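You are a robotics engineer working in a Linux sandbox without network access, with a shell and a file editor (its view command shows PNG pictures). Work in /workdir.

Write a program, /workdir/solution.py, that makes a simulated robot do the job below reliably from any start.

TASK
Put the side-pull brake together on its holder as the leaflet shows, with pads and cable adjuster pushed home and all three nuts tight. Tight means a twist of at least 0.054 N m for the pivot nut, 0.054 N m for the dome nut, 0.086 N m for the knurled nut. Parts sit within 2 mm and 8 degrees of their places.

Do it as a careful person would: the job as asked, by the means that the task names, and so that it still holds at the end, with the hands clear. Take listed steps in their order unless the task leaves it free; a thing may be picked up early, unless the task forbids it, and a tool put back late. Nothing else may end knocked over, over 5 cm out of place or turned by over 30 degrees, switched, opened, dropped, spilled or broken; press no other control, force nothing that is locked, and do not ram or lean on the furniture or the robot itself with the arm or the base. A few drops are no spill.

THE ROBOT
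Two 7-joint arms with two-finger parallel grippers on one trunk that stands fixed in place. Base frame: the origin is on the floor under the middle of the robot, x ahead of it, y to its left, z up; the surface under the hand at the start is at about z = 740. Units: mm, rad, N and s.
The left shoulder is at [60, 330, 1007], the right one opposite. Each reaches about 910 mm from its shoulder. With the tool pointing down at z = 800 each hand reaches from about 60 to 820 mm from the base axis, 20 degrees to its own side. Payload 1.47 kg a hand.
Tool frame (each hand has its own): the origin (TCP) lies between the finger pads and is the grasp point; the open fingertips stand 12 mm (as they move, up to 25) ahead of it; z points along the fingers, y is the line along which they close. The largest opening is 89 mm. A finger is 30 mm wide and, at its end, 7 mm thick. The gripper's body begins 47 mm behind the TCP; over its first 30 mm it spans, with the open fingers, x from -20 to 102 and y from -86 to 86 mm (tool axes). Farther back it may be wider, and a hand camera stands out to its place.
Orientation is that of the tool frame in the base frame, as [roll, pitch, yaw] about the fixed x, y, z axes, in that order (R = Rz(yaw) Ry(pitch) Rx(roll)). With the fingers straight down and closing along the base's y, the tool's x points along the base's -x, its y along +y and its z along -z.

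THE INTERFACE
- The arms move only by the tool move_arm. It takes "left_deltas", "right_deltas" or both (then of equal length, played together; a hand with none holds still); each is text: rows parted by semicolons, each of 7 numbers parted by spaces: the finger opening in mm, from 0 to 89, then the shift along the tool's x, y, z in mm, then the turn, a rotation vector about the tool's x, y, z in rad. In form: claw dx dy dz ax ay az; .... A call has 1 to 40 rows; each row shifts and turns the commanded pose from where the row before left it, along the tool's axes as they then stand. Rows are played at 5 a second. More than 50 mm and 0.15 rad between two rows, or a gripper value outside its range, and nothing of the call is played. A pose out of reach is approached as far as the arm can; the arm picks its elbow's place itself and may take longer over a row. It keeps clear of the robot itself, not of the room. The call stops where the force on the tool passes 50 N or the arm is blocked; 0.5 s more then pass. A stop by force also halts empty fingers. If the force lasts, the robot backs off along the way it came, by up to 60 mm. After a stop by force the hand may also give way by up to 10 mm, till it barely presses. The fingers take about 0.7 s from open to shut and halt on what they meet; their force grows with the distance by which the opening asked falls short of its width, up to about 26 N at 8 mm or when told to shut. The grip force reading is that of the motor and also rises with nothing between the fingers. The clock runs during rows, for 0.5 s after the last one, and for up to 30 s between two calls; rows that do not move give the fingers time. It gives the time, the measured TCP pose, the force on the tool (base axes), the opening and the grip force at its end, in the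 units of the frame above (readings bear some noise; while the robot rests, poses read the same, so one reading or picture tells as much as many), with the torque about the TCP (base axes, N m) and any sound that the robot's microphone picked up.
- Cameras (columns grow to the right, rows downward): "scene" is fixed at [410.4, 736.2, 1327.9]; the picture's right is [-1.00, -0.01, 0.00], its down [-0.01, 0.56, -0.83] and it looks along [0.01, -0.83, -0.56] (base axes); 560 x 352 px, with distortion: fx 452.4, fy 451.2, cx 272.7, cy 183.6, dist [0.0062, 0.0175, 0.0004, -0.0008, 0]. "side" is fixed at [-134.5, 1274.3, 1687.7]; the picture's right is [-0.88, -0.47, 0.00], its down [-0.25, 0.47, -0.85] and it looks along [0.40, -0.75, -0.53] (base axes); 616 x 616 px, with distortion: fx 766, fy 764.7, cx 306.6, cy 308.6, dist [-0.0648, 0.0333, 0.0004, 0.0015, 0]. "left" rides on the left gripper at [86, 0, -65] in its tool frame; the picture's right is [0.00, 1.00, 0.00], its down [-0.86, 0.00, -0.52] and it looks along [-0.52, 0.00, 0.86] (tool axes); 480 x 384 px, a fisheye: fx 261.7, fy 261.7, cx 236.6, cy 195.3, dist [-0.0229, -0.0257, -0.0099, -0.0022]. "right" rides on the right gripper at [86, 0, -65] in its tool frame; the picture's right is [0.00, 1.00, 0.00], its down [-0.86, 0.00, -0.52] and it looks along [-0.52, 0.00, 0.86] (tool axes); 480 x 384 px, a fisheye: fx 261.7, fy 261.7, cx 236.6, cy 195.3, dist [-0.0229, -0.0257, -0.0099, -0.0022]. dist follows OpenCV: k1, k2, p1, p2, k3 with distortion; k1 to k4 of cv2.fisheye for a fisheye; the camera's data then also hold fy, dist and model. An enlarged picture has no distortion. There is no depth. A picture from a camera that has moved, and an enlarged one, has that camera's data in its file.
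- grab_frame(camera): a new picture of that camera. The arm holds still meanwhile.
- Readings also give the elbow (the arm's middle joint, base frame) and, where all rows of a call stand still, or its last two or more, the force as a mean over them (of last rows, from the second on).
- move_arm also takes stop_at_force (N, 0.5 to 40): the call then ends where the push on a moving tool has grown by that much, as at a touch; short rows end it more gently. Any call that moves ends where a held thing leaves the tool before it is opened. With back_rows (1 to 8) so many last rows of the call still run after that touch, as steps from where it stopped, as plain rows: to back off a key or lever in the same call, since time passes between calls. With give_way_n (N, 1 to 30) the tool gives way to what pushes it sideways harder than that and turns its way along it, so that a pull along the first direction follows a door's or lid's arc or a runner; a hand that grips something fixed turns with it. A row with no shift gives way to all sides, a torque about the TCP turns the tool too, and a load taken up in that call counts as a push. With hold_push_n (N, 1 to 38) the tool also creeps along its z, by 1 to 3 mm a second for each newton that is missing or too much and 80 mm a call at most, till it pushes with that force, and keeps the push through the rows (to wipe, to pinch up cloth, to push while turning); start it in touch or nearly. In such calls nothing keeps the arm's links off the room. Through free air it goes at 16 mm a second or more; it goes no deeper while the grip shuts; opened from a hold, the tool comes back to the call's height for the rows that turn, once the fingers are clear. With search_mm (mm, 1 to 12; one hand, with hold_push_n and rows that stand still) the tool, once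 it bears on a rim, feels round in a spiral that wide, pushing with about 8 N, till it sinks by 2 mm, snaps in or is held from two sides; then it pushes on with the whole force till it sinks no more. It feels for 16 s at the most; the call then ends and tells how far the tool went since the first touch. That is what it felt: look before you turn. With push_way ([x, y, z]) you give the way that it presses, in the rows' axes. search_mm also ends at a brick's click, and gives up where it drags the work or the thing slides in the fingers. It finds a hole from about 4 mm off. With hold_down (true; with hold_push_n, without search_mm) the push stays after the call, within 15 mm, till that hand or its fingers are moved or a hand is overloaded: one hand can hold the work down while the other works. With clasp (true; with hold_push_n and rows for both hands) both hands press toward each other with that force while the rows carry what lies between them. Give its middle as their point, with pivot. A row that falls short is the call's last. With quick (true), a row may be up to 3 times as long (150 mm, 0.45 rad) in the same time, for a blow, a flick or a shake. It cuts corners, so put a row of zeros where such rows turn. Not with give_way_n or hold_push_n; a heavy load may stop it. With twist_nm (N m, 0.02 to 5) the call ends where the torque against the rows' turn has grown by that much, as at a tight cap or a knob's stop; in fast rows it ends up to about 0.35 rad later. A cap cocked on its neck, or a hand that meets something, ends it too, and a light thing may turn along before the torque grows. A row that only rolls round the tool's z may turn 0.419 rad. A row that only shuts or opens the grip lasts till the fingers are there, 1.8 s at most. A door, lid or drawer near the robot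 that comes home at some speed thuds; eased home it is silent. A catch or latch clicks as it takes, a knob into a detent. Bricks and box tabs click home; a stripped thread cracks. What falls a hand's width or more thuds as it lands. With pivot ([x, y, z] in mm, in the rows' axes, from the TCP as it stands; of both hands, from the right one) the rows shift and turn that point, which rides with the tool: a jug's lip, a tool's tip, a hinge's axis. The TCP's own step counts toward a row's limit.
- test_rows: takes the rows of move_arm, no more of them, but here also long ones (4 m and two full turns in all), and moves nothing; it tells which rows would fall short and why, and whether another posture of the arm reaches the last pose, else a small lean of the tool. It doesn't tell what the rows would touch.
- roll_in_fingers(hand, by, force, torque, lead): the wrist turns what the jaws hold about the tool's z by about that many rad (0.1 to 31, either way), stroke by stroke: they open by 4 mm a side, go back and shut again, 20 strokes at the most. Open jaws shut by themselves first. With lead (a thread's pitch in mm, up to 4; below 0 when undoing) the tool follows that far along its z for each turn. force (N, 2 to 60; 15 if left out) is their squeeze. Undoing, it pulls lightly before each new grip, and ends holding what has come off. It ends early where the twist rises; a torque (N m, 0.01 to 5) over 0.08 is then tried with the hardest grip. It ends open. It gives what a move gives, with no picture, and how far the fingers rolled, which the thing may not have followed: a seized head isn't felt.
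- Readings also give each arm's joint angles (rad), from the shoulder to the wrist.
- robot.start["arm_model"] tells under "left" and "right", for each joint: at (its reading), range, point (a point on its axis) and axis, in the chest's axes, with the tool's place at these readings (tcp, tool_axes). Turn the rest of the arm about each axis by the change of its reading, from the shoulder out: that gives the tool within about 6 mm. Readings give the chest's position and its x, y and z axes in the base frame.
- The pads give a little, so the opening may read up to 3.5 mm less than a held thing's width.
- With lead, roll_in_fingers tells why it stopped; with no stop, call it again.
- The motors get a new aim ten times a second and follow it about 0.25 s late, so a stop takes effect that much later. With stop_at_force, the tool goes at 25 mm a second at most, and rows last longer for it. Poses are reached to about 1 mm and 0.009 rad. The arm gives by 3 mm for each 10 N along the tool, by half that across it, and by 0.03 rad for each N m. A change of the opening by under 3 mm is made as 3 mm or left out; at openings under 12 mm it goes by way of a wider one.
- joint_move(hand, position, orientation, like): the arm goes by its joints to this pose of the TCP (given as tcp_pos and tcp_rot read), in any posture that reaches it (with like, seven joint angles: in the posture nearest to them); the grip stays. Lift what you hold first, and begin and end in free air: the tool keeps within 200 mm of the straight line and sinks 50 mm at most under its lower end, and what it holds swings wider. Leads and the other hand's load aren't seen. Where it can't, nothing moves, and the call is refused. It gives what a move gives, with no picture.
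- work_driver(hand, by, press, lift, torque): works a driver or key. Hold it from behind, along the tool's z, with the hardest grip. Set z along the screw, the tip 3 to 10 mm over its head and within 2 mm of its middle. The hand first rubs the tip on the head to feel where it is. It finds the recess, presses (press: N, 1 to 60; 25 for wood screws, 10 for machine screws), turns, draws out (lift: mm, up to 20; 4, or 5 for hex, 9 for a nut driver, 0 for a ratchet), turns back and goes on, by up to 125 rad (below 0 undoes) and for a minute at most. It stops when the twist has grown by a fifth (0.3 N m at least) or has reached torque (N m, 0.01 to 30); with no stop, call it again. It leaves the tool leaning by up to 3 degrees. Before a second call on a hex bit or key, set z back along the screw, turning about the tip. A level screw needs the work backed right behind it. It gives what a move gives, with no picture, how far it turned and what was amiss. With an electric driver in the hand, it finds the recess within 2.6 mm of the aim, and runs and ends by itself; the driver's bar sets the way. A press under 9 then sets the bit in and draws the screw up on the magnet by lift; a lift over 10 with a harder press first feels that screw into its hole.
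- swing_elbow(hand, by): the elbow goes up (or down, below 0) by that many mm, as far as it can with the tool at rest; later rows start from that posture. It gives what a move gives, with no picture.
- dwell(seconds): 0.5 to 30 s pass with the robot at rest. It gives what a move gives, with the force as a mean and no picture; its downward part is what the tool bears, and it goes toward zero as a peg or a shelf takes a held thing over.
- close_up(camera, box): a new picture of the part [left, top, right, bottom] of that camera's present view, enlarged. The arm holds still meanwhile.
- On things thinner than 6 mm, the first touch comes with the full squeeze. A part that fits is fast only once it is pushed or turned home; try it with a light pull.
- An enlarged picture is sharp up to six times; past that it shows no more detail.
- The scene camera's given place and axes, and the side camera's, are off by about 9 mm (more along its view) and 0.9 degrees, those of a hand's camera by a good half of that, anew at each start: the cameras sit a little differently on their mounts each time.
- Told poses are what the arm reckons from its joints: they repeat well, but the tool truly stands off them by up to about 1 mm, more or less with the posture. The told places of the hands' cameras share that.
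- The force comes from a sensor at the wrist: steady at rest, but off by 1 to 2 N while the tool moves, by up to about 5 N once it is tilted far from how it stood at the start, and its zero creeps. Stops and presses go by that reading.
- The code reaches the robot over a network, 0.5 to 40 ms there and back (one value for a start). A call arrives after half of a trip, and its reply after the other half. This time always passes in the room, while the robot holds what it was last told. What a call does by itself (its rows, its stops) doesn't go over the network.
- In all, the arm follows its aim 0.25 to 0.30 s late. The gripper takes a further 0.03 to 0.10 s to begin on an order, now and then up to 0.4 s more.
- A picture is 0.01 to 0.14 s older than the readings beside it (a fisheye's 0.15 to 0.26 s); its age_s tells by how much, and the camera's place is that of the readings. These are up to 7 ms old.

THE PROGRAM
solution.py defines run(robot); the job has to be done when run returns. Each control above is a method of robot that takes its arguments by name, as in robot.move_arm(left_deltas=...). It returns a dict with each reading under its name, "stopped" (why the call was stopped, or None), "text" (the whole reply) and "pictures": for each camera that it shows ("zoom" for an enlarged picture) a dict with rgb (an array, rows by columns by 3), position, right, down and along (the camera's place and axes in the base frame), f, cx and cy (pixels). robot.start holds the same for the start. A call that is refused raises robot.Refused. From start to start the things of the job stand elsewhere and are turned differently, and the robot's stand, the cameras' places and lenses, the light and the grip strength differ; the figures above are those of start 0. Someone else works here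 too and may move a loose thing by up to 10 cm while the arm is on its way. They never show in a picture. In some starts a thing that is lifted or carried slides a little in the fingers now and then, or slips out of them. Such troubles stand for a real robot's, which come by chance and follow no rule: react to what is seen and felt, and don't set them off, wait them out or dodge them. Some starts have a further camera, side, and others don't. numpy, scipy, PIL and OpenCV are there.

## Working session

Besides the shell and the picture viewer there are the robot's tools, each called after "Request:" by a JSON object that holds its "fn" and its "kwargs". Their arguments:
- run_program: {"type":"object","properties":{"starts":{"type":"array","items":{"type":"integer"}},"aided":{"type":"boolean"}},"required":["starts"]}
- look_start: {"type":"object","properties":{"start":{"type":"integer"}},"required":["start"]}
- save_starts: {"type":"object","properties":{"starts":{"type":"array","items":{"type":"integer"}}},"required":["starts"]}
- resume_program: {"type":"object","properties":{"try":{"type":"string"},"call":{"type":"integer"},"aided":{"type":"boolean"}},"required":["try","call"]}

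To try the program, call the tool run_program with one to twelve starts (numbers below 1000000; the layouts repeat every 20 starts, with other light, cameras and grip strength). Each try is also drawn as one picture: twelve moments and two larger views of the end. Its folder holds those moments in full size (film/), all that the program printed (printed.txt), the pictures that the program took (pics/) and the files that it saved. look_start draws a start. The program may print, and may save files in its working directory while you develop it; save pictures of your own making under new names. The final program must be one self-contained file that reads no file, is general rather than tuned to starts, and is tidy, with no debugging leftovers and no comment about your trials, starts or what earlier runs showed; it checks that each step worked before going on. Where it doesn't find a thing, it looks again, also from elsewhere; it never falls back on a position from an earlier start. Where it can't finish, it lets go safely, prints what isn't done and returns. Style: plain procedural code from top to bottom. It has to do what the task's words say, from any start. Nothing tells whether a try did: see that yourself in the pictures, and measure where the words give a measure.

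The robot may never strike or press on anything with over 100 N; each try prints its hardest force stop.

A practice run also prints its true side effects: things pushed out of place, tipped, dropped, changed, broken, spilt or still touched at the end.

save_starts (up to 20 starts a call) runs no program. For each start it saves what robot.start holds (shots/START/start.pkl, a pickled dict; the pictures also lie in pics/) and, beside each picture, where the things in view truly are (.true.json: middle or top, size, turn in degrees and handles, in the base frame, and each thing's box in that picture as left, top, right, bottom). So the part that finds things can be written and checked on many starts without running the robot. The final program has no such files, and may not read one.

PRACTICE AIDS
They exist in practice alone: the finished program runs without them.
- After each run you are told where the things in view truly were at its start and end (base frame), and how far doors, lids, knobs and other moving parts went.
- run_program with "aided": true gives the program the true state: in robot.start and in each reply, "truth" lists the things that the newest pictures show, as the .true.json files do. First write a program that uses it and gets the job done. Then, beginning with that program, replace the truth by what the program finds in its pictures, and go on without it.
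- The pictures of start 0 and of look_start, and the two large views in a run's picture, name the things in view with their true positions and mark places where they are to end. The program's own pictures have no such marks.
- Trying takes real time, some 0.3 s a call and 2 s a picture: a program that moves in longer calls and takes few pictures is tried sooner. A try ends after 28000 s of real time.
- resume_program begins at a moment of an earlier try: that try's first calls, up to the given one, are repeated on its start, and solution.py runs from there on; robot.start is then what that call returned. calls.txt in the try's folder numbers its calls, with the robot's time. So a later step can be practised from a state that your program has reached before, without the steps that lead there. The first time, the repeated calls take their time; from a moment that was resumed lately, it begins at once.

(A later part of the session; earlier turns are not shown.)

```bash
cd /workdir && cat src/a_geom.py src/b_fit.py src/c_models.py
```

```text
from contextlib import suppress
from functools import lru_cache
from itertools import count, product
from types import SimpleNamespace

import numpy as np
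import cv2
from scipy.interpolate import CubicSpline
from scipy.spatial.transform import Rotation

X, Y, Z = np.eye(3)


# ---------------------------------------------------------------- frames

def unit(v):
    v = np.asarray(v, float)
    return v / np.maximum(np.linalg.norm(v, axis=-1, keepdims=True), 1e-12)


def frame(p=(0, 0, 0), R=None):
    T = np.eye(4)
    T[:3, 3] = p
    if R is not None:
        T[:3, :3] = R
    return T


def shift(x=0.0, y=0.0, z=0.0):
    return frame((x, y, z))


def turn(axis, angle=1.0):
    return frame(R=cv2.Rodrigues(np.asarray(axis, float) * angle)[0])


def nudge(v):
    """The frame of a shift v[:3] and a rotation vector v[3:]."""
    return frame(v[:3], cv2.Rodrigues(np.array(v[3:6], float))[0])


def inv(T):
    return frame(-T[:3, :3].T @ T[:3, 3], T[:3, :3].T)


def apply(T, points):
    return np.asarray(points, float) @ T[:3, :3].T + T[:3, 3]


def rotvec(T):
    return Rotation.from_matrix(T[:3, :3]).as_rotvec()


def wrap(angle):
    return (angle + np.pi) % (2 * np.pi) - np.pi


def heading(v):
    return np.arctan2(v[1], v[0])


def tilt(T):
    return np.arccos(np.clip(T[2, 2], -1, 1))


def swing(a, b):
    """The shortest rotation that takes direction a to direction b."""
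    a, b = unit(a), unit(b)
    axis = np.cross(a, b)
    if np.linalg.norm(axis) < 1e-9:
        axis = np.cross(a, X if abs(a[0]) < 0.9 else Y)
    return turn(unit(axis), np.arccos(np.clip(a @ b, -1, 1)))


# ---------------------------------------------------------------- shapes
# A shape is a list of lofts; a loft is an array of rings (rings x corners x 3) with convex bands between them.

def lathe(profile, T=np.eye(4), n=24, phase=0.0):
    """A body of revolution about the z axis of T from (radius, height) pairs; n = 6 gives a hexagon."""
    a = phase + np.arange(n) * 2 * np.pi / n
    grow = 1.0 if n < 12 else 2 / (1 + np.cos(np.pi / n))
    return apply(T, [np.c_[grow * r * np.cos(a), grow * r * np.sin(a), np.full(n, z)] for r, z in profile])


def post(x, y, r, z0, z1, n=24):
    return lathe([(r, z0), (r, z1)], shift(x, y), n)


def prism(outline, z0, z1, T=np.eye(4)):
    return apply(T, [np.c_[outline, np.full(len(outline), z)] for z in (z0, z1)])


def box(x0, x1, y0, y1, z0, z1):
    return prism([(x0, y0), (x1, y0), (x1, y1), (x0, y1)], z0, z1)


def tube(knots, bands=10, n=12):
    """A bent bar of oval section through knots (x, y, z, half width, half height)."""
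    spline = CubicSpline(np.linspace(0, 1, len(knots)), np.array(knots, float))
    s = np.linspace(0, 1, bands + 1)
    k, along = spline(s), unit(spline(s, 1)[:, :3])
    side = unit(np.cross(Z, along))
    up = np.cross(along, side)
    a = np.arange(n)[None, :, None] * 2 * np.pi / n
    return k[:, None, :3] + (side * k[:, 3:4])[:, None] * np.cos(a) + (up * k[:, 4:5])[:, None] * np.sin(a)


def placed(T, shape):
    return [apply(T, loft) for loft in shape]


def mesh(shape, holes=()):
    """Edges (ends and the normals of both faces) and convex blocks of a shape; holes are rims (frame, radius)."""
    edges, blocks = [], []
    for rings in shape:
        nxt = np.roll(rings, -1, 1)
        middle = rings.mean(1, keepdims=True)
        flat = unit(np.cross(rings - middle, nxt - middle).sum(1, keepdims=True))
        way = np.sign(((middle[-1] - middle[0]) * flat.mean(0)).sum())
        flat = way * flat
        side = way * unit(np.cross(nxt[1:] - rings[:-1], rings[1:] - nxt[:-1]))
        ones = np.ones((1, rings.shape[1], 1))
        below, above = np.concatenate([-flat[:1] * ones, side]), np.concatenate([side, flat[-1:] * ones])
        edges.append(np.stack([rings[:-1], rings[1:], np.roll(side, 1, 1), side], 2).reshape(-1, 4, 3))
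        edges.append(np.stack([rings, nxt, below, above], 2).reshape(-1, 4, 3))
        for k in range(len(side)):
            normals = np.concatenate([side[k], -flat[k], flat[k + 1]])
            reach = (normals @ rings[k:k + 2].reshape(-1, 3).T).max(1)
            blocks.append(np.c_[normals, reach][np.arange(26) % len(normals)])
    for T, radius in holes:
        rim = lathe([(radius, 0)], T)[0]
        up = np.tile(T[:3, 2], (len(rim), 1))
        edges.append(np.stack([rim, np.roll(rim, -1, 0), up, np.zeros_like(up)], 1))
    return {"shape": shape, "edges": np.concatenate(edges), "blocks": np.array(blocks, np.float32)}


def hidden(points, eye, blocks, slack=0.15):
    """Which points are behind one of the convex blocks, as seen from eye."""
    if len(points) == 0:
        return np.zeros(0, bool)
    normals = blocks[..., :3]
    room = (blocks[..., 3] - slack - normals @ eye.astype(np.float32))[..., None]
    rate = normals @ (points - eye).T.astype(np.float32)
    t = room / np.where(np.abs(rate) < 1e-6, np.float32(1e-6), rate)
    enter = np.where(rate < 0, t, 0).max(1)
    leave = np.where(rate >= 0, t, 1).min(1)
    return (enter < np.minimum(leave, 1)).any(0)


# ---------------------------------------------------------------- fitting shapes to pictures
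# A view is a dict: rgb, f, cx, cy and cam, the camera's frame (x right, y down, z along) in the base frame.

def project(view, points):
    """Pixels of points that are given in the camera's frame."""
    return points[..., :2] / np.maximum(points[..., 2:], 1.0) * view["f"] + (view["cx"], view["cy"])


def pixels(view, points):
    return project(view, apply(inv(view["cam"]), points))


def on_level(view, uv, z):
    """Where the rays through pixels uv meet the level plane at height z."""
    uv = np.asarray(uv, float)
    rays = np.concatenate([(uv - (view["cx"], view["cy"])) / view["f"], np.ones(uv.shape[:-1] + (1,))], -1)
    rays = rays @ view["cam"][:3, :3].T
    eye = view["cam"][:3, 3]
    return eye + rays * ((z - eye[2]) / np.minimum(rays[..., 2:], -1e-3))


def tones(view):
    """The picture in lightness and two colour channels, with the dark range stretched."""
    if "tones" not in view:
        c = cv2.GaussianBlur(np.log(view["rgb"].astype(np.float32) + 25), (0, 0), 0.9)
        mix = np.array([[0.33, 0.34, 0.33], [1.0, -1.0, 0.0], [0.4, 0.4, -0.8]], np.float32)
        view["tones"] = c @ mix.T
    return view["tones"]


def outline(view, model, T, covers=(), spacing=5.0):
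    """Points on the visible edges of a model whose frame in the camera's frame is T.

    Returns their places on the model, their pixels, the edges' normals in the picture (outward on the
    silhouette), which of them are on the silhouette, and (edge index, share of its length).
    """
    edges = model["edges"]
    eye = inv(T)[:3, 3]
    sight = unit(eye - edges[:, :2].mean(1))
    f1, f2 = (edges[:, 2] * sight).sum(1), (edges[:, 3] * sight).sum(1)
    sharp = (edges[:, 2] * edges[:, 3]).sum(1) < 0.6
    rim = f1 * f2 < 0
    index = np.flatnonzero(rim | (sharp & (np.maximum(f1, f2) > 0.15)))
    ends = project(view, apply(T, edges[index, :2]))
    length = np.linalg.norm(ends[:, 1] - ends[:, 0], axis=1)
    total = np.cumsum(np.minimum(length, 2000))
    marks = np.arange(spacing / 2, total[-1], spacing)
    k = np.searchsorted(total, marks)
    share = 1 - (total[k] - marks) / np.minimum(length[k], 2000)
    e = edges[index[k]]
    points = e[:, 0] + (e[:, 1] - e[:, 0]) * share[:, None]
    seen = apply(T, points)
    uv = project(view, seen)
    h, w = view["rgb"].shape[:2]
    keep = (uv[:, 0] > 4) & (uv[:, 0] < w - 5) & (uv[:, 1] > 4) & (uv[:, 1] < h - 5) & (seen[:, 2] > 20)
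    keep[keep] = ~hidden(points[keep], eye, model["blocks"])
    for cover, C in covers:
        keep[keep] = ~hidden(apply(inv(C), seen[keep]), inv(C)[:3, 3], cover["blocks"], cover.get("slack", 0.15))
    normal = unit(ends[k, 1] - ends[k, 0])[:, ::-1] * (1, -1)
    outward = project(view, apply(T, points + 0.1 * (e[:, 2] + e[:, 3]))) - uv
    normal *= np.where((normal * outward).sum(1) < 0, -1, 1)[:, None]
    return points[keep], uv[keep], normal[keep], rim[index[k]][keep], (index[k][keep], share[keep])


def profiles(image, uv, normal, reach):
    """The image along each normal, from -reach to +reach pixels."""
    steps = np.arange(-reach, reach + 1)
    total = 0
    for aside in (-1.5, 0, 1.5):
        at = (uv + aside * normal[:, ::-1] * (1, -1))[:, None] + normal[:, None] * steps[:, None]
        total = total + cv2.remap(image, at.astype(np.float32), None, cv2.INTER_LINEAR, borderMode=cv2.BORDER_REPLICATE)
    return total / 3


def find_edges(view, uv, normal, reach):
    """For each point, how far along its normal the best edge lies, and how clear it is (0 to 1)."""
    line = profiles(tones(view), uv, normal, reach + 2)
    slope = np.linalg.norm(line[:, 2:] - line[:, :-2], axis=2) / 2
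    mid = slope[:, 1:-1]
    peak = (mid >= slope[:, :-2]) & (mid > slope[:, 2:])
    steps = np.arange(-reach, reach + 1)
    clear = mid ** 2 / (mid ** 2 + 0.03 ** 2)
    k = (peak * clear * mid ** 0.3 * np.exp(-1.2 * (steps / reach) ** 2)).argmax(1)
    i = np.arange(len(k))
    a, b, c = slope[i, k], slope[i, k + 1], slope[i, k + 2]
    fine = np.clip((a - c) / np.minimum(2 * (a - 2 * b + c), -1e-9), -0.5, 0.5)
    return steps[k] + fine, (clear * peak)[i, k]


def find_borders(share, uv, normal, reach):
    """As find_edges, for where a map of shares falls from high inside to low outside."""
    line = profiles(share, uv, normal, reach + 4)
    fall = sum(line[:, 4 - k:line.shape[1] - 4 - k] - line[:, 4 + k:line.shape[1] - 4 + k] for k in (1, 2, 3, 4)) / 4
    steps = np.arange(-reach, reach + 1)
    k = (fall * np.exp(-0.5 * (steps / reach) ** 2)).argmax(1)
    return steps[k], np.clip(1.5 * fall[np.arange(len(k)), k], 0, 1)


def fit(sights, start, spread, reaches=(12, 8, 5, 3, 3), spacing=5.0, colour=None):
    """Adjusts parameters until the models' edges lie on the pictures' edges.

    sights(q) lists (view, model, the model's frame in the camera's frame, covers). spread is how far each
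    parameter may be from start. With colour, silhouettes are laid on the borders of that map of the views.
    Returns the parameters and the share of the edges that were found.
    """
    q, spread = np.array(start, float), np.array(spread, float)
    quality = 0.0
    for reach in reaches:
        found = []
        for view, model, T, covers in sights(q):
            points, uv, normal, rim = outline(view, model, T, covers, spacing)[:4]
            if len(uv) == 0:
                offset = clear = np.zeros(0)
            elif colour:
                offset, clear = find_borders(view[colour], uv, normal, reach)
                clear = clear * rim
            else:
                offset, clear = find_edges(view, uv, normal, reach)
            found.append((points, normal, (uv * normal).sum(1) + offset, clear))
        clear = np.concatenate([f[3] for f in found])
        if len(clear) < 12:
            return q, 0.0

        def misses(p):
            return np.concatenate([(project(s[0], apply(s[2], f[0])) * f[1]).sum(1) - f[2]
                                   for s, f in zip(sights(p), found)])

        miss = misses(q)
        J = np.stack([(misses(q + 1e-4 * spread * d) - miss) * 1e4 for d in np.eye(len(q))], 1)
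        step = np.zeros(len(q))
        for width in (0.6 * reach, 0.4 * reach, 0.25 * reach, 0.25 * reach):
            weight = 0.1 * clear / (1 + ((miss + J @ step) / width) ** 2) ** 2
            step = -np.linalg.solve((J.T * weight) @ J + np.eye(len(q)), (J.T * weight) @ miss + (q - start) / spread)
        q = q + step * spread
        quality = float(np.mean(clear * np.exp(-0.5 * ((miss + J @ step) / 1.2) ** 2)))
    return q, quality


# ---------------------------------------------------------------- the things of the job
# Site frame: its origin is where the pivot bolt's axis meets the board's top, x points from the rim block to the
# bolt, z up. A part's frame has its origin under the middle of its hole and stands as the site frame does once
# the part is fitted. All in mm.

PLATE_TOP, BOLT_TOP, SHOE_TOP, STUD_TOP, BOARD_THICK = 18.0, 60.0, 18.0, 17.0, 9.0
PLATE = (-75, 47, -62, 74)
BOARD = (-180, 100, -245, 245)
STUD = (-4.3, 56.5)
SHOE_X, SHOE_BACK = -52.2, 23.8
ALONG_X = turn(Y, np.pi / 2)
BARREL = shift(36.0, 56.5, 2.8) @ ALONG_X
PEGS = {"first brass washer": (-15, 125), "nylon washer": (-15, 170), "second brass washer": (-15, 215),
        "cable washer": (-75, 125), "dome nut": (-75, 170), "pivot nut": (-75, 215), "return spring": (60, 140)}
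PEG_TOP = 8.0
TIGHT = {"nut": 0.054, "dome": 0.054, "knurled": 0.086}
FREE_ENTRY = {"nut": 3.8, "dome": 0.7, "knurled": 3.4}  # how far a nut slips on before its thread takes
CRADLE = shift(-140.5, 215, 6.5)
ROUND = ("spacer", "brass", "nylon", "steel", "knurled")
NUTS = ("nut", "dome", "knurled")
WASHERS = ("brass", "nylon", "steel")
ARMS = ("red", "silver")
PUSHED = ("pad", "adjuster")
KEYED = ARMS + ("spring",)  # free to swing on the bolt, but right only one way round


def holder_shape():
    """The plate, the pivot bolt, the arms' rests, the rim block with its foot, the shoes' stops, the spring's pins."""
    x0, x1, y0, y1 = PLATE
    plate = np.array([box(x0 + bevel, x1 - bevel, y0 + bevel, y1 - bevel, z, z)[0]
                      for bevel, z in ((2.2, 0), (0, 2.2), (0, 16.55), (1.45, PLATE_TOP))])
    shape = [plate, lathe([(2.9, PLATE_TOP), (2.9, 58.95), (2.0, BOLT_TOP)]),
             post(-0.55, 42.15, 3.55, PLATE_TOP, 33.9), post(27.5, 34.1, 3.55, PLATE_TOP, 41.9),
             box(-59.8, -44.3, -9, 9, 19, 43.1), box(-60.15, -44.1, -17.05, 17.05, PLATE_TOP, 19)]
    for s in (-1, 1):
        shape.append(lathe([(2.2, PLATE_TOP), (2.2, 23.7), (1.8, 24.6)], shift(-52.1, s * 30.05), 16))
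        shape.append(lathe([(1.8, PLATE_TOP), (1.8, 30), (1.4, 31)], shift(-26.15, s * 16.5), 16))
    return shape


def rack_shape():
    """The pegs, stands and sockets on the board."""
    shape = [post(x, y, 4.5 if "nut" in name else 6, 0, PEG_TOP, 12) for name, (x, y) in PEGS.items()]
    for x, y, top, lever in ((65, -185.5, 16, (-0.5, 42.2)), (-66, -185.5, 24, (27.5, 34.2))):
        shape += [post(x, y, 7.5, 0, top, 12), post(x, y, 2.5, top, top + 4, 12),
                  post(x + lever[0], y + lever[1], 3.5, 0, top, 12)]
    for y in (95, 150):
        shape.append(box(-151, -129, y - 11.5, y + 11.5, 0, 8))
    return shape + [box(-140.5, -127.5, y, y + 2.5, 0, 3.5) for y in (206, 221.5)]


def shoe_shape(s, top):
    """The pad's shoe with the lug and nut behind it; s is the side of the rim that it is on."""
    shape = [box(SHOE_X - 8.1, SHOE_X + 8.1, *sorted((s * SHOE_BACK, s * 26)), top - 34, top),
             box(-60, -43.3, *sorted((s * 26, s * 30.3)), -0.6, 6.5),
             lathe([(4.1, 30.3), (4.1, 34.6)], shift(SHOE_X, 0, 3) @ turn(X, -s * np.pi / 2), 6, np.pi / 6)]
    for k in (-1, 1):
        wall = [(8.2, SHOE_BACK), (6.7, 17.55), (4.7, 17.55), (6.15, SHOE_BACK)]
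        shape.append(prism([(SHOE_X + k * x, s * y) for x, y in wall], top - 34, top))
    return shape


def ring(radius, height, hole, bevel=0.0, n=24):
    profile = [(radius, 0), (radius, height)]
    if bevel:
        profile = [(radius - bevel, 0), (radius, 1.45 * bevel), (radius, height - 1.45 * bevel), (radius - bevel, height)]
    return mesh([lathe(profile, n=n)], [(shift(z=height), hole), (turn(X, np.pi), hole)])


BOW = np.array([(-1.5, 5.1, 3, 6.5, 3.0), (-7.6, 19.4, 3, 6.5, 2.95), (-20.3, 31.0, 3, 5.8, 2.7),
                (-35.3, 32.4, 3, 5.0, 2.4), (-45.8, 28.1, 3, 4.0, 2.6)])
RED_BARS = [BOW * (1, -1, 1, 1, 1), np.array([(-0.2, 5.2, 3, 6.45, 2.85), (1.65, 21.3, 3, 6.05, 2.85),
                                              (0.35, 36.8, 3, 5.65, 2.6), (-3.4, 54, 3, 5.4, 2.6)])]
SILVER_BARS = [BOW, np.array([(3.3, 2.8, 3, 6.6, 3.0), (17.9, 16.4, 3, 6.05, 2.9), (27.1, 33.8, 3, 5.7, 2.6),
                              (30.2, 52, 2.8, 5.2, 2.65)])]
WIRE = np.array([(x, y, 3, 0.8, 0.8) for x, y in ((2.7, 6.9), (8.6, 12.6), (11, 19.4), (7.9, 26.2), (1.6, 27.9),
                                                   (-5.8, 25.1), (-14.5, 21.9), (-22.5, 21), (-30.8, 21))])
HUB, HUB_HOLES = post(0, 0, 8.95, 0.1, 5.8), [(shift(z=5.8), 3.3), (turn(X, np.pi), 3.3)]

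HOLDER = mesh(holder_shape())
RACK = mesh(rack_shape())
SLAB = mesh([box(*BOARD, -BOARD_THICK, -1.5)])
LEAFLET = mesh([prism([(0, 0), (193, 0), (147, 265)], -210, 210, turn(X, np.pi / 2))])
RED = [HUB, post(*STUD, 7.5, 0.1, 6), tube(RED_BARS[0]), tube(RED_BARS[1], 6)]
SILVER = [HUB, lathe([(6.75, -12), (6.75, 0)], BARREL), tube(SILVER_BARS[0]), tube(SILVER_BARS[1], 6)]
MODELS = {
    "holder": HOLDER,
    "spacer": ring(8.95, 8, 3.5, 0.3),
    "spring": mesh([post(0, 0, 7.9, 0, 6), tube(WIRE, 12, 6), tube(WIRE * (1, -1, 1, 1, 1), 12, 6)],
                   [(shift(z=6), 3.5), (turn(X, np.pi), 3.5)]),
    "brass": ring(8.25, 2, 3.4),
    "nylon": ring(8.4, 2, 3.3),
    "steel": ring(7.35, 2, 3.3),
    "red": mesh(RED + [lathe([(2.95, 6), (2.95, 15.9), (2.0, STUD_TOP)], shift(*STUD), 16)]
                + shoe_shape(-1, SHOE_TOP), HUB_HOLES),
    "silver": mesh(SILVER + shoe_shape(1, SHOE_TOP - 8),
                   HUB_HOLES + [(BARREL, 3.7), (BARREL @ shift(z=-12) @ turn(X, np.pi), 3.7)]),
    "nut": ring(5.8, 5, 3.25, n=6),
    "dome": mesh([lathe([(5.8, 0), (5.8, 5)], n=6),
                  lathe([(4.7, 5), (4.7, 6.3), (4.3, 8.1), (3.3, 9.6), (1.8, 10.65), (0.3, 11)], n=16)],
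                 [(turn(X, np.pi), 3.25)]),
    "knurled": ring(7.9, 8, 3.3, 0.55),
    "pad": mesh([box(-6.5, 0.5, -4.5, 4.5, 0, 42), prism([(0.5, -4.5), (6.5, -6), (6.5, 6), (0.5, 4.5)], 0, 42)]),
    "adjuster": mesh([lathe([(6.45, 0), (6.45, 13)], ALONG_X), lathe([(2, -17.8), (2.8, -16.9), (2.8, 0)], ALONG_X, 16)]),
}
MODELS["pad"]["edges"] = mesh([prism([(-6.5, -4.5), (0.5, -4.5), (6.5, -6), (6.5, 6), (0.5, 4.5), (-6.5, 4.5)], 0, 42)])["edges"]
COLOURS = {"spacer": "black", "spring": "black", "nut": "black", "pad": "black", "red": "red", "brass": "brass",
           "knurled": "brass", "adjuster": "brass", "nylon": "grey", "steel": "grey", "silver": "grey", "dome": "grey"}
for kind, model in MODELS.items():
    model["points"] = np.concatenate([loft.reshape(-1, 3) for loft in model["shape"]])
    model["middle"] = (model["points"].min(0) + model["points"].max(0)) / 2
    model["radius"] = np.linalg.norm(model["points"] - model["middle"], axis=1).max()
    model["painted"] = {"red": RED, "spring": model["shape"][:1]}.get(kind, model["shape"])


def resting_turns(kind, upset=False):
    """The ways in which a part may lie; with upset, the rarer ones."""
    def spin(T, span, step):
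        return [turn(Z, np.radians(a)) @ T for a in np.arange(0, span, step)]

    upright, side = np.eye(4), turn(X, np.pi / 2)
    if kind in ARMS:
        rings = ((62, 12), (95, 14), (128, 12), (158, 7), (180, 1)) if upset else ((0, 1), (15, 6), (30, 12))
        return [T for lean, n in rings for a in np.arange(n) * 2 * np.pi / n
                for T in spin(turn((np.cos(a), np.sin(a), 0), np.radians(lean)), 360, 15)]
    if kind == "pad":
        return (spin(upright, 360, 10) + spin(side @ turn(Z, -0.115), 360, 10)
                + spin(turn(Y, np.pi / 2), 180, 10) + spin(turn(Y, -np.pi / 2), 180, 10))
    if kind == "spring":
        return spin(upright, 360, 15)
    if kind == "adjuster":
        return [ALONG_X] + spin(upright, 360, 10)
    lying = spin(side, 360 if kind == "dome" else 180, 15) + spin(turn(X, 0.8), 360, 30)
    return lying + (spin(upright, 60, 15) if kind in ("nut", "dome") else [upright])


def floor_at(points):
    """The height of the table, the board or the holder's plate under points."""
    level = np.full(points.shape[:-1], -BOARD_THICK)
    for T, (x0, x1, y0, y1), top in ((np.eye(4), BOARD, 0), (world.holder.pose, PLATE, PLATE_TOP)):
        x, y = np.moveaxis((points[..., :2] - T[:2, 3]) @ T[:2, :2], -1, 0)
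        level = np.where((x >= x0) & (x <= x1) & (y >= y0) & (y <= y1), top, level)
    return level


def leaflet_at(points, margin):
    """The height of the leaflet's stand, grown by a margin, under points; till it is seen it counts as endless."""
    T = shift(BOARD[1] + 32) if world.leaflet is None else world.leaflet
    x, y = np.moveaxis((points[..., :2] - T[:2, 3]) @ T[:2, :2], -1, 0)
    within = (np.abs(y) < 214 + margin) | (world.leaflet is None)
    return np.where(within, np.minimum((x + margin) * 1.8, 265 + margin), -90) - BOARD_THICK


# ---------------------------------------------------------------- the hand

DOWN = frame(R=np.diag([-1.0, 1.0, -1.0]))
LENS = frame((86.5, 0, -65), np.c_[Y, unit((-0.8557, 0, -0.5175)), unit((-0.5175, 0, 0.8557))])


def tip(opening):
    """How far the fingertips stand ahead of the TCP."""
    return -30.4 + np.sqrt(55.0 ** 2 - (opening / 2 - 8.7) ** 2)


def finger_model(opening):
    """Both fingers with their pads, in the tool's frame."""
    shape = []
    for half, end, near, far in ((15.5, tip(opening), 2.2, 7.25), (14.65, tip(opening) - 1.05, 0.15, 2.2)):
        corner = [(half - 2.2 + 2.2 * np.cos(a), end - 2.2 + 2.2 * np.sin(a)) for a in (0, np.pi / 4, np.pi / 2)]
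        plate = [(half, end - 38)] + corner + [(-x, z) for x, z in corner[::-1]] + [(-half, end - 38)]
        shape += [prism(plate, s * (opening / 2 + near), s * (opening / 2 + far), turn(X, np.pi / 2)) for s in (-1, 1)]
    return mesh(shape)


def knuckle_model(opening):
    """Blocks that hold the linkage behind the fingertips and the gripper's body."""
    shape = [box(-40, 24, -60, 60, -90, -45)]
    for s in (-1, 1):
        shape.append(box(-13, 13, *sorted((s * (opening / 2 + 7), s * (opening / 2 + 16))), -40, tip(opening) - 11))
        shape.append(box(-17, 17, *sorted((s * (opening / 2 - 1), s * (opening / 2 + 42))), -60, tip(opening) - 27))
    return mesh(shape)


def hand_boxes(opening):
    """The room that the hand takes: middles and half sizes of boxes in the tool's frame."""
    w, t = opening / 2, tip(opening)
    spans = [(-20, 22, -58, 58, -75, -46), (-42, 42, -62, 62, -260, -75), (40, 106, -19, 19, -125, -48)]
    for s in (-1, 1):
        for x, near, far, z0, z1 in ((15.3, 0, 7.3, t - 13, t), (15.3, 0, 13, t - 30, t - 13),
                                     (15.3, 0, 22, t - 45, t - 30), (17, 0, 42, -62, t - 45)):
            spans.append((-x, x, *sorted((s * (w + near), s * (w + far))), z0, z1))
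    spans = np.array(spans, float).reshape(-1, 3, 2)
    return spans.mean(2), np.diff(spans, axis=2)[..., 0] / 2


@lru_cache
def hand_points(opening):
    """Points on the edges and the front faces of the hand, in the tool's frame."""
    points = []
    for middle, half in zip(*hand_boxes(opening)):
        n = np.ceil(2 * half / (3.0 if half[1] < 7 else 9.0)).astype(int) + 1
        grid = np.stack(np.meshgrid(*[np.linspace(-1, 1, k) for k in n]), -1).reshape(-1, 3)
        on_edge = (np.abs(grid) > 0.999).sum(1) >= 2
        points.append(middle + half * grid[on_edge | (grid[:, 2] > 0.999) | (np.abs(grid[:, 0]) > 0.999)])
    return np.concatenate(points)


OPEN_HAND = hand_points(89)
```

```bash
cd /workdir && cat src/d_motion.py src/e_look.py
```

```text
# ---------------------------------------------------------------- moving

class Trouble(Exception):
    """A step did not go as planned; it is looked at again and retried."""


world = SimpleNamespace(robot=None, reply=None, hands=[], holder=None, leaflet=None, parts=[], busy=None)
HOVER = 32.0
STIFFNESS = np.array([6.7, 6.7, 2.5])  # N/mm, with the tool pointing down
SCATTER = np.array([1, 1, 1, 0.009, 0.009, 0.009])
SHORT = "the arm fell short"


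def note(*words):
    print(*words)


def new_hand(name):
    side = 1 if name == "left" else -1
    hand = SimpleNamespace(name=name, side=side, lens=np.eye(4), mount=LENS, bias=np.eye(4), site=None,
                           opening=89.0, cargo=None, held=None, source=None, board=None,
                           fisheye=world.reply["pictures"][name])
    hand.aim = tool(hand)
    return hand


def read(hand, what):
    return world.reply[f"{hand.name}_{what}"]


def told_tool(hand):
    return frame(read(hand, "tcp_pos"), Rotation.from_euler("xyz", read(hand, "tcp_rot")).as_matrix())


def tool(hand):
    """Where the tool is, in the same reckoning as the hand's camera."""
    T = told_tool(hand)
    return frame(T[:3, 3] + hand.bias[:3, 3], hand.bias[:3, :3] @ T[:3, :3])


def width(hand):
    return read(hand, "gripper_width")


def force(hand):
    return np.array(read(hand, "ft_force"))


def stance(position, yaw, way=-Z):
    """A tool frame: turned by yaw from the pose with the camera toward the robot, then leaned to point along way."""
    return shift(*position) @ swing(-Z, way) @ turn(Z, yaw) @ DOWN


def yaw_of(hand, T):
    """The yaw of a tool frame, counted within the range that this hand's wrist can go through."""
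    yaw = heading(-(swing(T[:3, 2], -Z) @ T)[:3, 0])
    return hand.side * (2.5 + wrap(hand.side * yaw - 2.5))


def apart(A, B):
    """How far two tool frames are from each other, turns counted at the wrist."""
    return np.linalg.norm((A - B)[:3, 3]) + 130 * np.linalg.norm(rotvec(inv(A) @ B))


def line(hand, start, goal, step, swivel):
    """Frames from start to goal, at most step mm and swivel rad apart."""
    yaws = yaw_of(hand, start), yaw_of(hand, goal)
    lean = np.arccos(np.clip(start[:3, 2] @ goal[:3, 2], -1, 1))
    least = max(np.linalg.norm((goal - start)[:3, 3]) / step, (abs(yaws[1] - yaws[0]) + lean) / swivel)
    for n in count(int(np.ceil(least - 1e-4))):
        frames = [stance(start[:3, 3] + s * (goal - start)[:3, 3], yaws[0] + s * (yaws[1] - yaws[0]),
                         start[:3, 2] + s * (goal - start)[:3, 2]) for s in np.arange(1, n + 1) / n]
        if all(np.linalg.norm(rotvec(inv(a) @ b)) < swivel + 0.004 for a, b in zip([start] + frames, frames)):
            return frames


def as_rows(hand, frames, openings):
    """The rows that lead through frames, and the commanded pose after each."""
    rows, aims, aim = [], [], hand.aim
    for T, opening in zip(frames, openings):
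        step = inv(aim) @ T
        row = np.r_[step[:3, 3].round(1), rotvec(step).round(3)]
        aim = aim @ nudge(row)
        rows.append(" ".join(f"{v:.3f}" for v in (opening, *row)))
        aims.append(aim)
    return rows, aims


def path(hand, goals, step, swivel):
    frames = [hand.aim]
    for goal in goals:
        frames += line(hand, frames[-1], goal, step, swivel)
    return frames[1:]


def reachable(hand, goals):
    frames = path(hand, goals, 400, 0.8) or [hand.aim]
    rows, _ = as_rows(hand, frames, [hand.opening] * len(frames))
    try:
        reply = world.robot.test_rows(**{f"{hand.name}_deltas": ";".join(rows)})
    except world.robot.Refused:
        return False
    return "every row is in reach" in reply["text"]


def play(hand, frames, openings=None, **options):
    """Plays frames; returns why the arm stopped early, or None."""
    openings = openings or [hand.opening] * len(frames)
    for first in range(0, len(frames), 40):
        rows, aims = as_rows(hand, frames[first:first + 40], openings[first:first + 40])
        start = hand.aim
        try:
            world.reply = world.robot.move_arm(**{f"{hand.name}_deltas": ";".join(rows)}, **options)
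        except world.robot.Refused as refusal:
            raise Trouble(f"a move was refused: {refusal}")
        stopped, now = world.reply["stopped"], tool(hand)
        hand.aim = aims[-1]
        miss, load = now[:3, 3] - hand.aim[:3, 3], np.linalg.norm(force(hand))
        if stopped and "stop_at_force" in options and np.abs(rotvec(inv(start) @ hand.aim)).max() < 0.02:
            way = unit(hand.aim[:3, 3] - start[:3, 3])
            hand.aim = shift(*way * (miss @ way)) @ hand.aim
        elif stopped:
            hand.aim = now
        elif apart(now, hand.aim) > 9 + load:
            hand.aim = now
            return SHORT
        elif load < 2.5 and len(set(rows)) > 1:
            # The reckoning of the commanded pose follows the readings: little within their scatter, fully beyond it.
            error = np.r_[(inv(hand.aim) @ now)[:3, 3], rotvec(inv(hand.aim) @ now)]
            hand.aim = hand.aim @ nudge(error - 0.7 * np.clip(error, -SCATTER, SCATTER))
        if stopped:
            return stopped
    return None


def move(hand, *goals, step=40.0):
    """Goes through goals in free air and comes to rest; an arm that falls short on the way goes on from there."""
    for _ in range(5):
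        frames = path(hand, goals, step, 0.14)
        if (stopped := play(hand, frames + frames[-1:] * 2)) != SHORT:
            break
        goals = frames[np.argmin([apart(hand.aim, T) for T in frames]) + 2:] or frames[-1:]
    if stopped:
        raise Trouble(stopped)


def set_fingers(hand, opening):
    hand.opening = float(np.clip(opening, 0, 89))
    play(hand, [hand.aim] * 2)


def raised(T, dz):
    return shift(z=dz) @ T


def clear_of_leaflet(hand, T):
    points = apply(inv(hand.site) @ T, OPEN_HAND)
    return (points[:, 2] > leaflet_at(points, 12)).all()


def route(hand, start, goal):
    """Goals that lead from start up, over everything on the table and down to goal."""
    for level in hand.site[2, 3] + np.array([140, 220, 300]):
        ends = [raised(T, max(level - T[2, 3], 0)) for T in (start, goal)]
        if all(clear_of_leaflet(hand, T) for T in line(hand, *ends, 40, 0.3)):
            break
    return ends + [goal]


def arrives(hand, *goals):
    """Moves through goals; returns False where the arm falls short."""
    try:
        move(hand, *goals)
    except Trouble as trouble:
        if str(trouble) != SHORT:
            raise
        return False
    return True


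def by_joints(hand, positions, like):
    """Takes an arm by its joints, in a given posture, to the first of some positions to which there is a way."""
    for x, y, z in positions if hand.aim[2, 3] > 870 else ():
        angles = Rotation.from_matrix(stance((x, y, z), hand.side)[:3, :3]).as_euler("xyz")
        with suppress(world.robot.Refused):
            world.reply = world.robot.joint_move(hand=hand.name, position=[x, hand.side * y, z],
                                                 orientation=angles.tolist(), like=like)
            hand.aim = tool(hand)
            note("unwound", hand.name, (x, y, z), read(hand, "joint angles"), snd())
            return
    raise Trouble(f"the {hand.name} arm cannot change its posture")


def unwind(hand):
    """Parks an arm in the posture that leaves its shoulder and its wrist free to turn."""
    by_joints(hand, ((330, 470, 1000), (400, 600, 1100), (200, 640, 1000), (450, 250, 1100)),
              [0.1, -0.6, -0.5, 2.4, -0.3, 1.35, -2.2])


def park(hand):
    """Takes a hand up and off to its own side."""
    over = raised(hand.aim, max(940 - hand.aim[2, 3], 0))
    if not arrives(hand, over, stance((330, hand.side * 470, 1000), hand.side)):
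        unwind(hand)


def start_afresh(hand):
    """Brings an arm back over the board in its best posture."""
    note("WOUND", hand.name, read(hand, "joint angles"), hand.aim[:3, 3].round())
    park(hand)
    unwind(hand)
    by_joints(hand, [(480, 100, 1000)], [0.6, 0.1, -0.2, 2.0, 0, 1.2, -1.8])


def wound_up(hand):
    return abs(read(hand, "joint angles")[0]) > 2.5


def travel(hand, goal, opening=None):
    """Goes over everything to goal; an arm that falls short or winds up its shoulder on the way comes once more."""
    for again in (False, True):
        goals = route(hand, hand.aim, goal)
        if opening not in (None, hand.opening) and arrives(hand, goals[0]):
            hand.opening = opening
        if opening in (None, hand.opening) and arrives(hand, *goals) and (again or not wound_up(hand)):
            return
        if not again:
            start_afresh(hand)
    raise Trouble(SHORT)


def take_turn(hand):
    """Gives the room over the board to one hand, with its wrist bent the usual way."""
    if world.busy not in (None, hand):
        park(world.busy)
    world.busy = hand
    if wound_up(hand) or read(hand, "joint angles")[5] < 0:
        start_afresh(hand)


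# ---------------------------------------------------------------- looking

def camera(hand):
    return tool(hand) @ hand.mount


def picture(hand, window):
    """An enlarged picture of a window of the hand's camera; also brings the tool's reading in line with it."""
    shot = world.robot.close_up(camera=hand.name, box=[float(v) for v in window])["pictures"]["zoom"]
    u, _, v = np.linalg.svd(np.c_[shot["right"], shot["down"], shot["along"]])
    view = {key: shot[key] for key in ("rgb", "f", "cx", "cy")}
    view.update(told=frame(shot["position"], u @ v), opening=width(hand))
    view["cam"] = view["told"] @ hand.lens
    view["tool"] = view["cam"] @ inv(hand.mount)
    before, told = tool(hand), told_tool(hand)
    hand.bias = frame(view["tool"][:3, 3] - told[:3, 3], view["tool"][:3, :3] @ told[:3, :3].T)
    hand.aim = tool(hand) @ inv(before) @ hand.aim
    return view


def look(hand, point, half):
    """An enlarged picture of about half mm to each side of a point."""
    lens = hand.fisheye
    at = apply(inv(camera(hand)), point)
    angle = np.arctan2(np.hypot(at[0], at[1]), at[2])
    radius = lens["f"] * angle * (1 + lens["dist"][0] * angle ** 2 + lens["dist"][1] * angle ** 4)
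    rows, columns = lens["rgb"].shape[:2]
    reach = float(np.clip(lens["f"] * half / np.linalg.norm(at), 36, rows / 2 - 20))
    u, v = np.clip(unit(at[:2]) * radius + (lens["cx"], lens["cy"]), reach, (columns - reach, rows - reach))
    return picture(hand, (u - reach, v - reach, u + reach, v + reach))


def own_fingers(hand, view):
    """The hand's fingers as covers for outline."""
    if "fingers" not in view:
        view["fingers"] = [finger_model(view["opening"]), knuckle_model(view["opening"])]
        for model in view["fingers"]:
            model["slack"] = -0.5
    return [(model, inv(hand.mount)) for model in view["fingers"]]


def vantage(hand, point, yaw, distance, lean=0.0, above=0.25):
    """The tool frame from which the camera sees point at this distance, a little clear of the fingers."""
    T = turn(Z, yaw) @ turn(Y, lean) @ DOWN
    return shift(*point - apply(T @ hand.mount, distance * unit((0, -above, 1)))) @ T


def go_look(hand, point, half, distance=220.0, yaws=(0, 0.8, 1.6, 2.4, 3.1), above=0.25):
    """Takes the open hand to the first vantage in reach and looks at a point of the site; None if there is none."""
    take_turn(hand)
    point = apply(hand.site, point)
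    for lean in (0.0, -0.25):
        for yaw in yaws:
            goal = vantage(hand, point, hand.side * yaw, distance, lean, above)
            if clear_of_leaflet(hand, goal) and reachable(hand, route(hand, hand.aim, goal)):
                travel(hand, goal, 89.0)
                return look(hand, point, half)
    return None


def chroma(rgb):
    """Lightness, red over green and green over blue, as logarithms."""
    c = np.log(cv2.GaussianBlur(rgb.astype(np.float32), (0, 0), 1.0) + 12)
    return np.stack([c.mean(2), c[..., 0] - c[..., 1], c[..., 1] - c[..., 2]], -1)


def spot_holder(view, top):
    """The middle and the heading of the blue plate in a wide view, or None."""
    warmth, best = chroma(view["rgb"])[..., 1:].sum(2), None
    for level in np.arange(-0.7, 0.25, 0.1):
        blue = cv2.morphologyEx((warmth < level).astype(np.uint8), cv2.MORPH_OPEN, np.ones((3, 3)))
        for contour in cv2.findContours(blue, cv2.RETR_EXTERNAL, cv2.CHAIN_APPROX_NONE)[0]:
            points = on_level(view, contour[:, 0], top)[:, :2].astype(np.float32)
            middle, size, angle = cv2.minAreaRect(points)
            filled = cv2.contourArea(points) / max(np.prod(size), 1)
            misfit = abs(min(size) - 126) + abs(max(size) - 138) + 100 * (1 - filled)
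            if misfit < 65 and (best is None or misfit < best[0]):
                best = misfit, np.array(middle), np.radians(angle + (90 if size[0] > size[1] else 0))
    return best and best[1:]


def find_site(hand):
    """Roughly where the holder stands, looked for from above."""
    board_top = 740 + BOARD_THICK
    for x, y in ((400, 60), (320, 160), (480, 160), (400, -80)):
        move(hand, stance((x, hand.side * y, 1020), 0))
        seen = spot_holder(picture(hand, (60, 5, 415, 360)), board_top + PLATE_TOP)
        if seen is None:
            continue
        view = look(hand, (*seen[0], board_top + PLATE_TOP), 105)
        tries = []
        for angle in seen[1] + np.arange(4) * np.pi / 2:
            S = shift(*seen[0], board_top) @ turn(Z, angle) @ shift(14, -6)
            q, quality = fit(lambda q: [(view, HOLDER, inv(view["cam"]) @ S @ nudge(q), own_fingers(hand, view))],
                             np.zeros(6), (8, 8, 8, 0.01, 0.01, 0.05), (40, 30, 20, 14, 9, 6, 4, 3))
            tries.append((quality, S @ shift(*q[:3]) @ turn(Z, q[5])))
        quality, S = max(tries, key=lambda t: t[0])
        if quality > 0.55:
            return S, view
    raise Trouble("the holder was not found")


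def calibrate(hand):
    """Finds how the camera really sits on the hand, from the holder seen all round and from the fingers."""
    take_turn(hand)
    S, first = find_site(hand)
    middle = apply(S, (-14, 6, 25))
    holder_views, finger_views = [first], []
    for yaw, distance, opening in ((0, 210, 89), (1.5, 260, 60), (3.0, 210, 30)):
        goal = vantage(hand, middle, hand.side * yaw, distance)
        if reachable(hand, [goal]):
            hand.opening = opening
            move(hand, goal)
            holder_views.append(look(hand, middle, 90))
            finger_views.append(look(hand, apply(tool(hand), (0, 0, tip(opening))), 18 + opening / 2))
    if len(finger_views) < 2:
        raise Trouble("the holder could not be seen from all round")
    fingers = [(finger_model(v["opening"]), knuckle_model(v["opening"])) for v in finger_views]

    # The parameters: the camera's error (6), the site's (4), the fingers' (3) and that of each posture (3 each).
    def holder_sights(q):
        site = S @ shift(*q[6:9]) @ turn(Z, q[9])
        return [(v, HOLDER, inv(shift(*error) @ v["told"] @ nudge(q[:6])) @ site, own_fingers(hand, v))
                for v, error in zip(holder_views, q[13:].reshape(-1, 3))]

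    def finger_sights(q):
        T = inv(shift(*q[10:13]) @ LENS @ nudge(q[:6]))
        return [(v, f, T, [(k, T)]) for v, (f, k) in zip(finger_views, fingers)]

    spread = np.r_[8, 8, 8, 0.01, 0.01, 0.01, 10, 10, 10, 0.02, 1.5, 0.5, 1.5, np.full(3 * len(holder_views), 0.3)]
    q, _ = fit(holder_sights, 0 * spread, spread, (60, 45, 30, 20, 14, 9, 6), 8)
    # Turning about the upright leaves the camera's height on the hand open; only the fingers show it.
    higher = np.zeros(len(q))
    higher[:3], higher[8] = -LENS[2, :3], 1
    tries = [fit(lambda h: finger_sights(q + h * higher), [start], [4], (14, 9, 6), 8) for start in range(-32, 33, 4)]
    q = q + max(tries, key=lambda t: t[1])[0] * higher
    hand.mount = LENS @ nudge(q[:6])
    q, quality = fit(lambda q: holder_sights(q) + finger_sights(q), q, spread, (16, 11, 7, 5, 3, 3), 6)
    quality = min(quality, fit(finger_sights, q, 1e-3 * spread, (3,))[1])
    note("calibrated", hand.name, len(holder_views), (q[:13] * np.r_[1, 1, 1, 1e3, 1e3, 1e3, 1, 1, 1, 1e3, 1, 1, 1]).round(1), round(quality, 2), (S @ shift(*q[6:9]))[:3, 3].round(2))
    if quality < 0.35:
        raise Trouble("the camera could not be calibrated")
    hand.lens, hand.mount = nudge(q[:6]), shift(*q[10:13]) @ LENS @ nudge(q[:6])
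    hand.site = S @ shift(*q[6:9]) @ turn(Z, q[9])
    grid = np.mgrid[-170:91:10, -230:231:10, 0:1].reshape(3, -1).T
    grid = apply(hand.site, grid[np.abs(grid[:, :2] - (-14, 6)).max(1) > 85])
    samples = []
    for view in holder_views + [look(hand, middle, 130)]:
        uv = pixels(dict(view, cam=view["told"] @ hand.lens), grid).astype(int)
        uv = uv[((uv >= 0) & (uv < view["rgb"].shape[1::-1])).all(1)]
        samples.append(chroma(view["rgb"])[uv[:, 1], uv[:, 0]])
    hand.board = np.median(np.concatenate(samples), 0)
```

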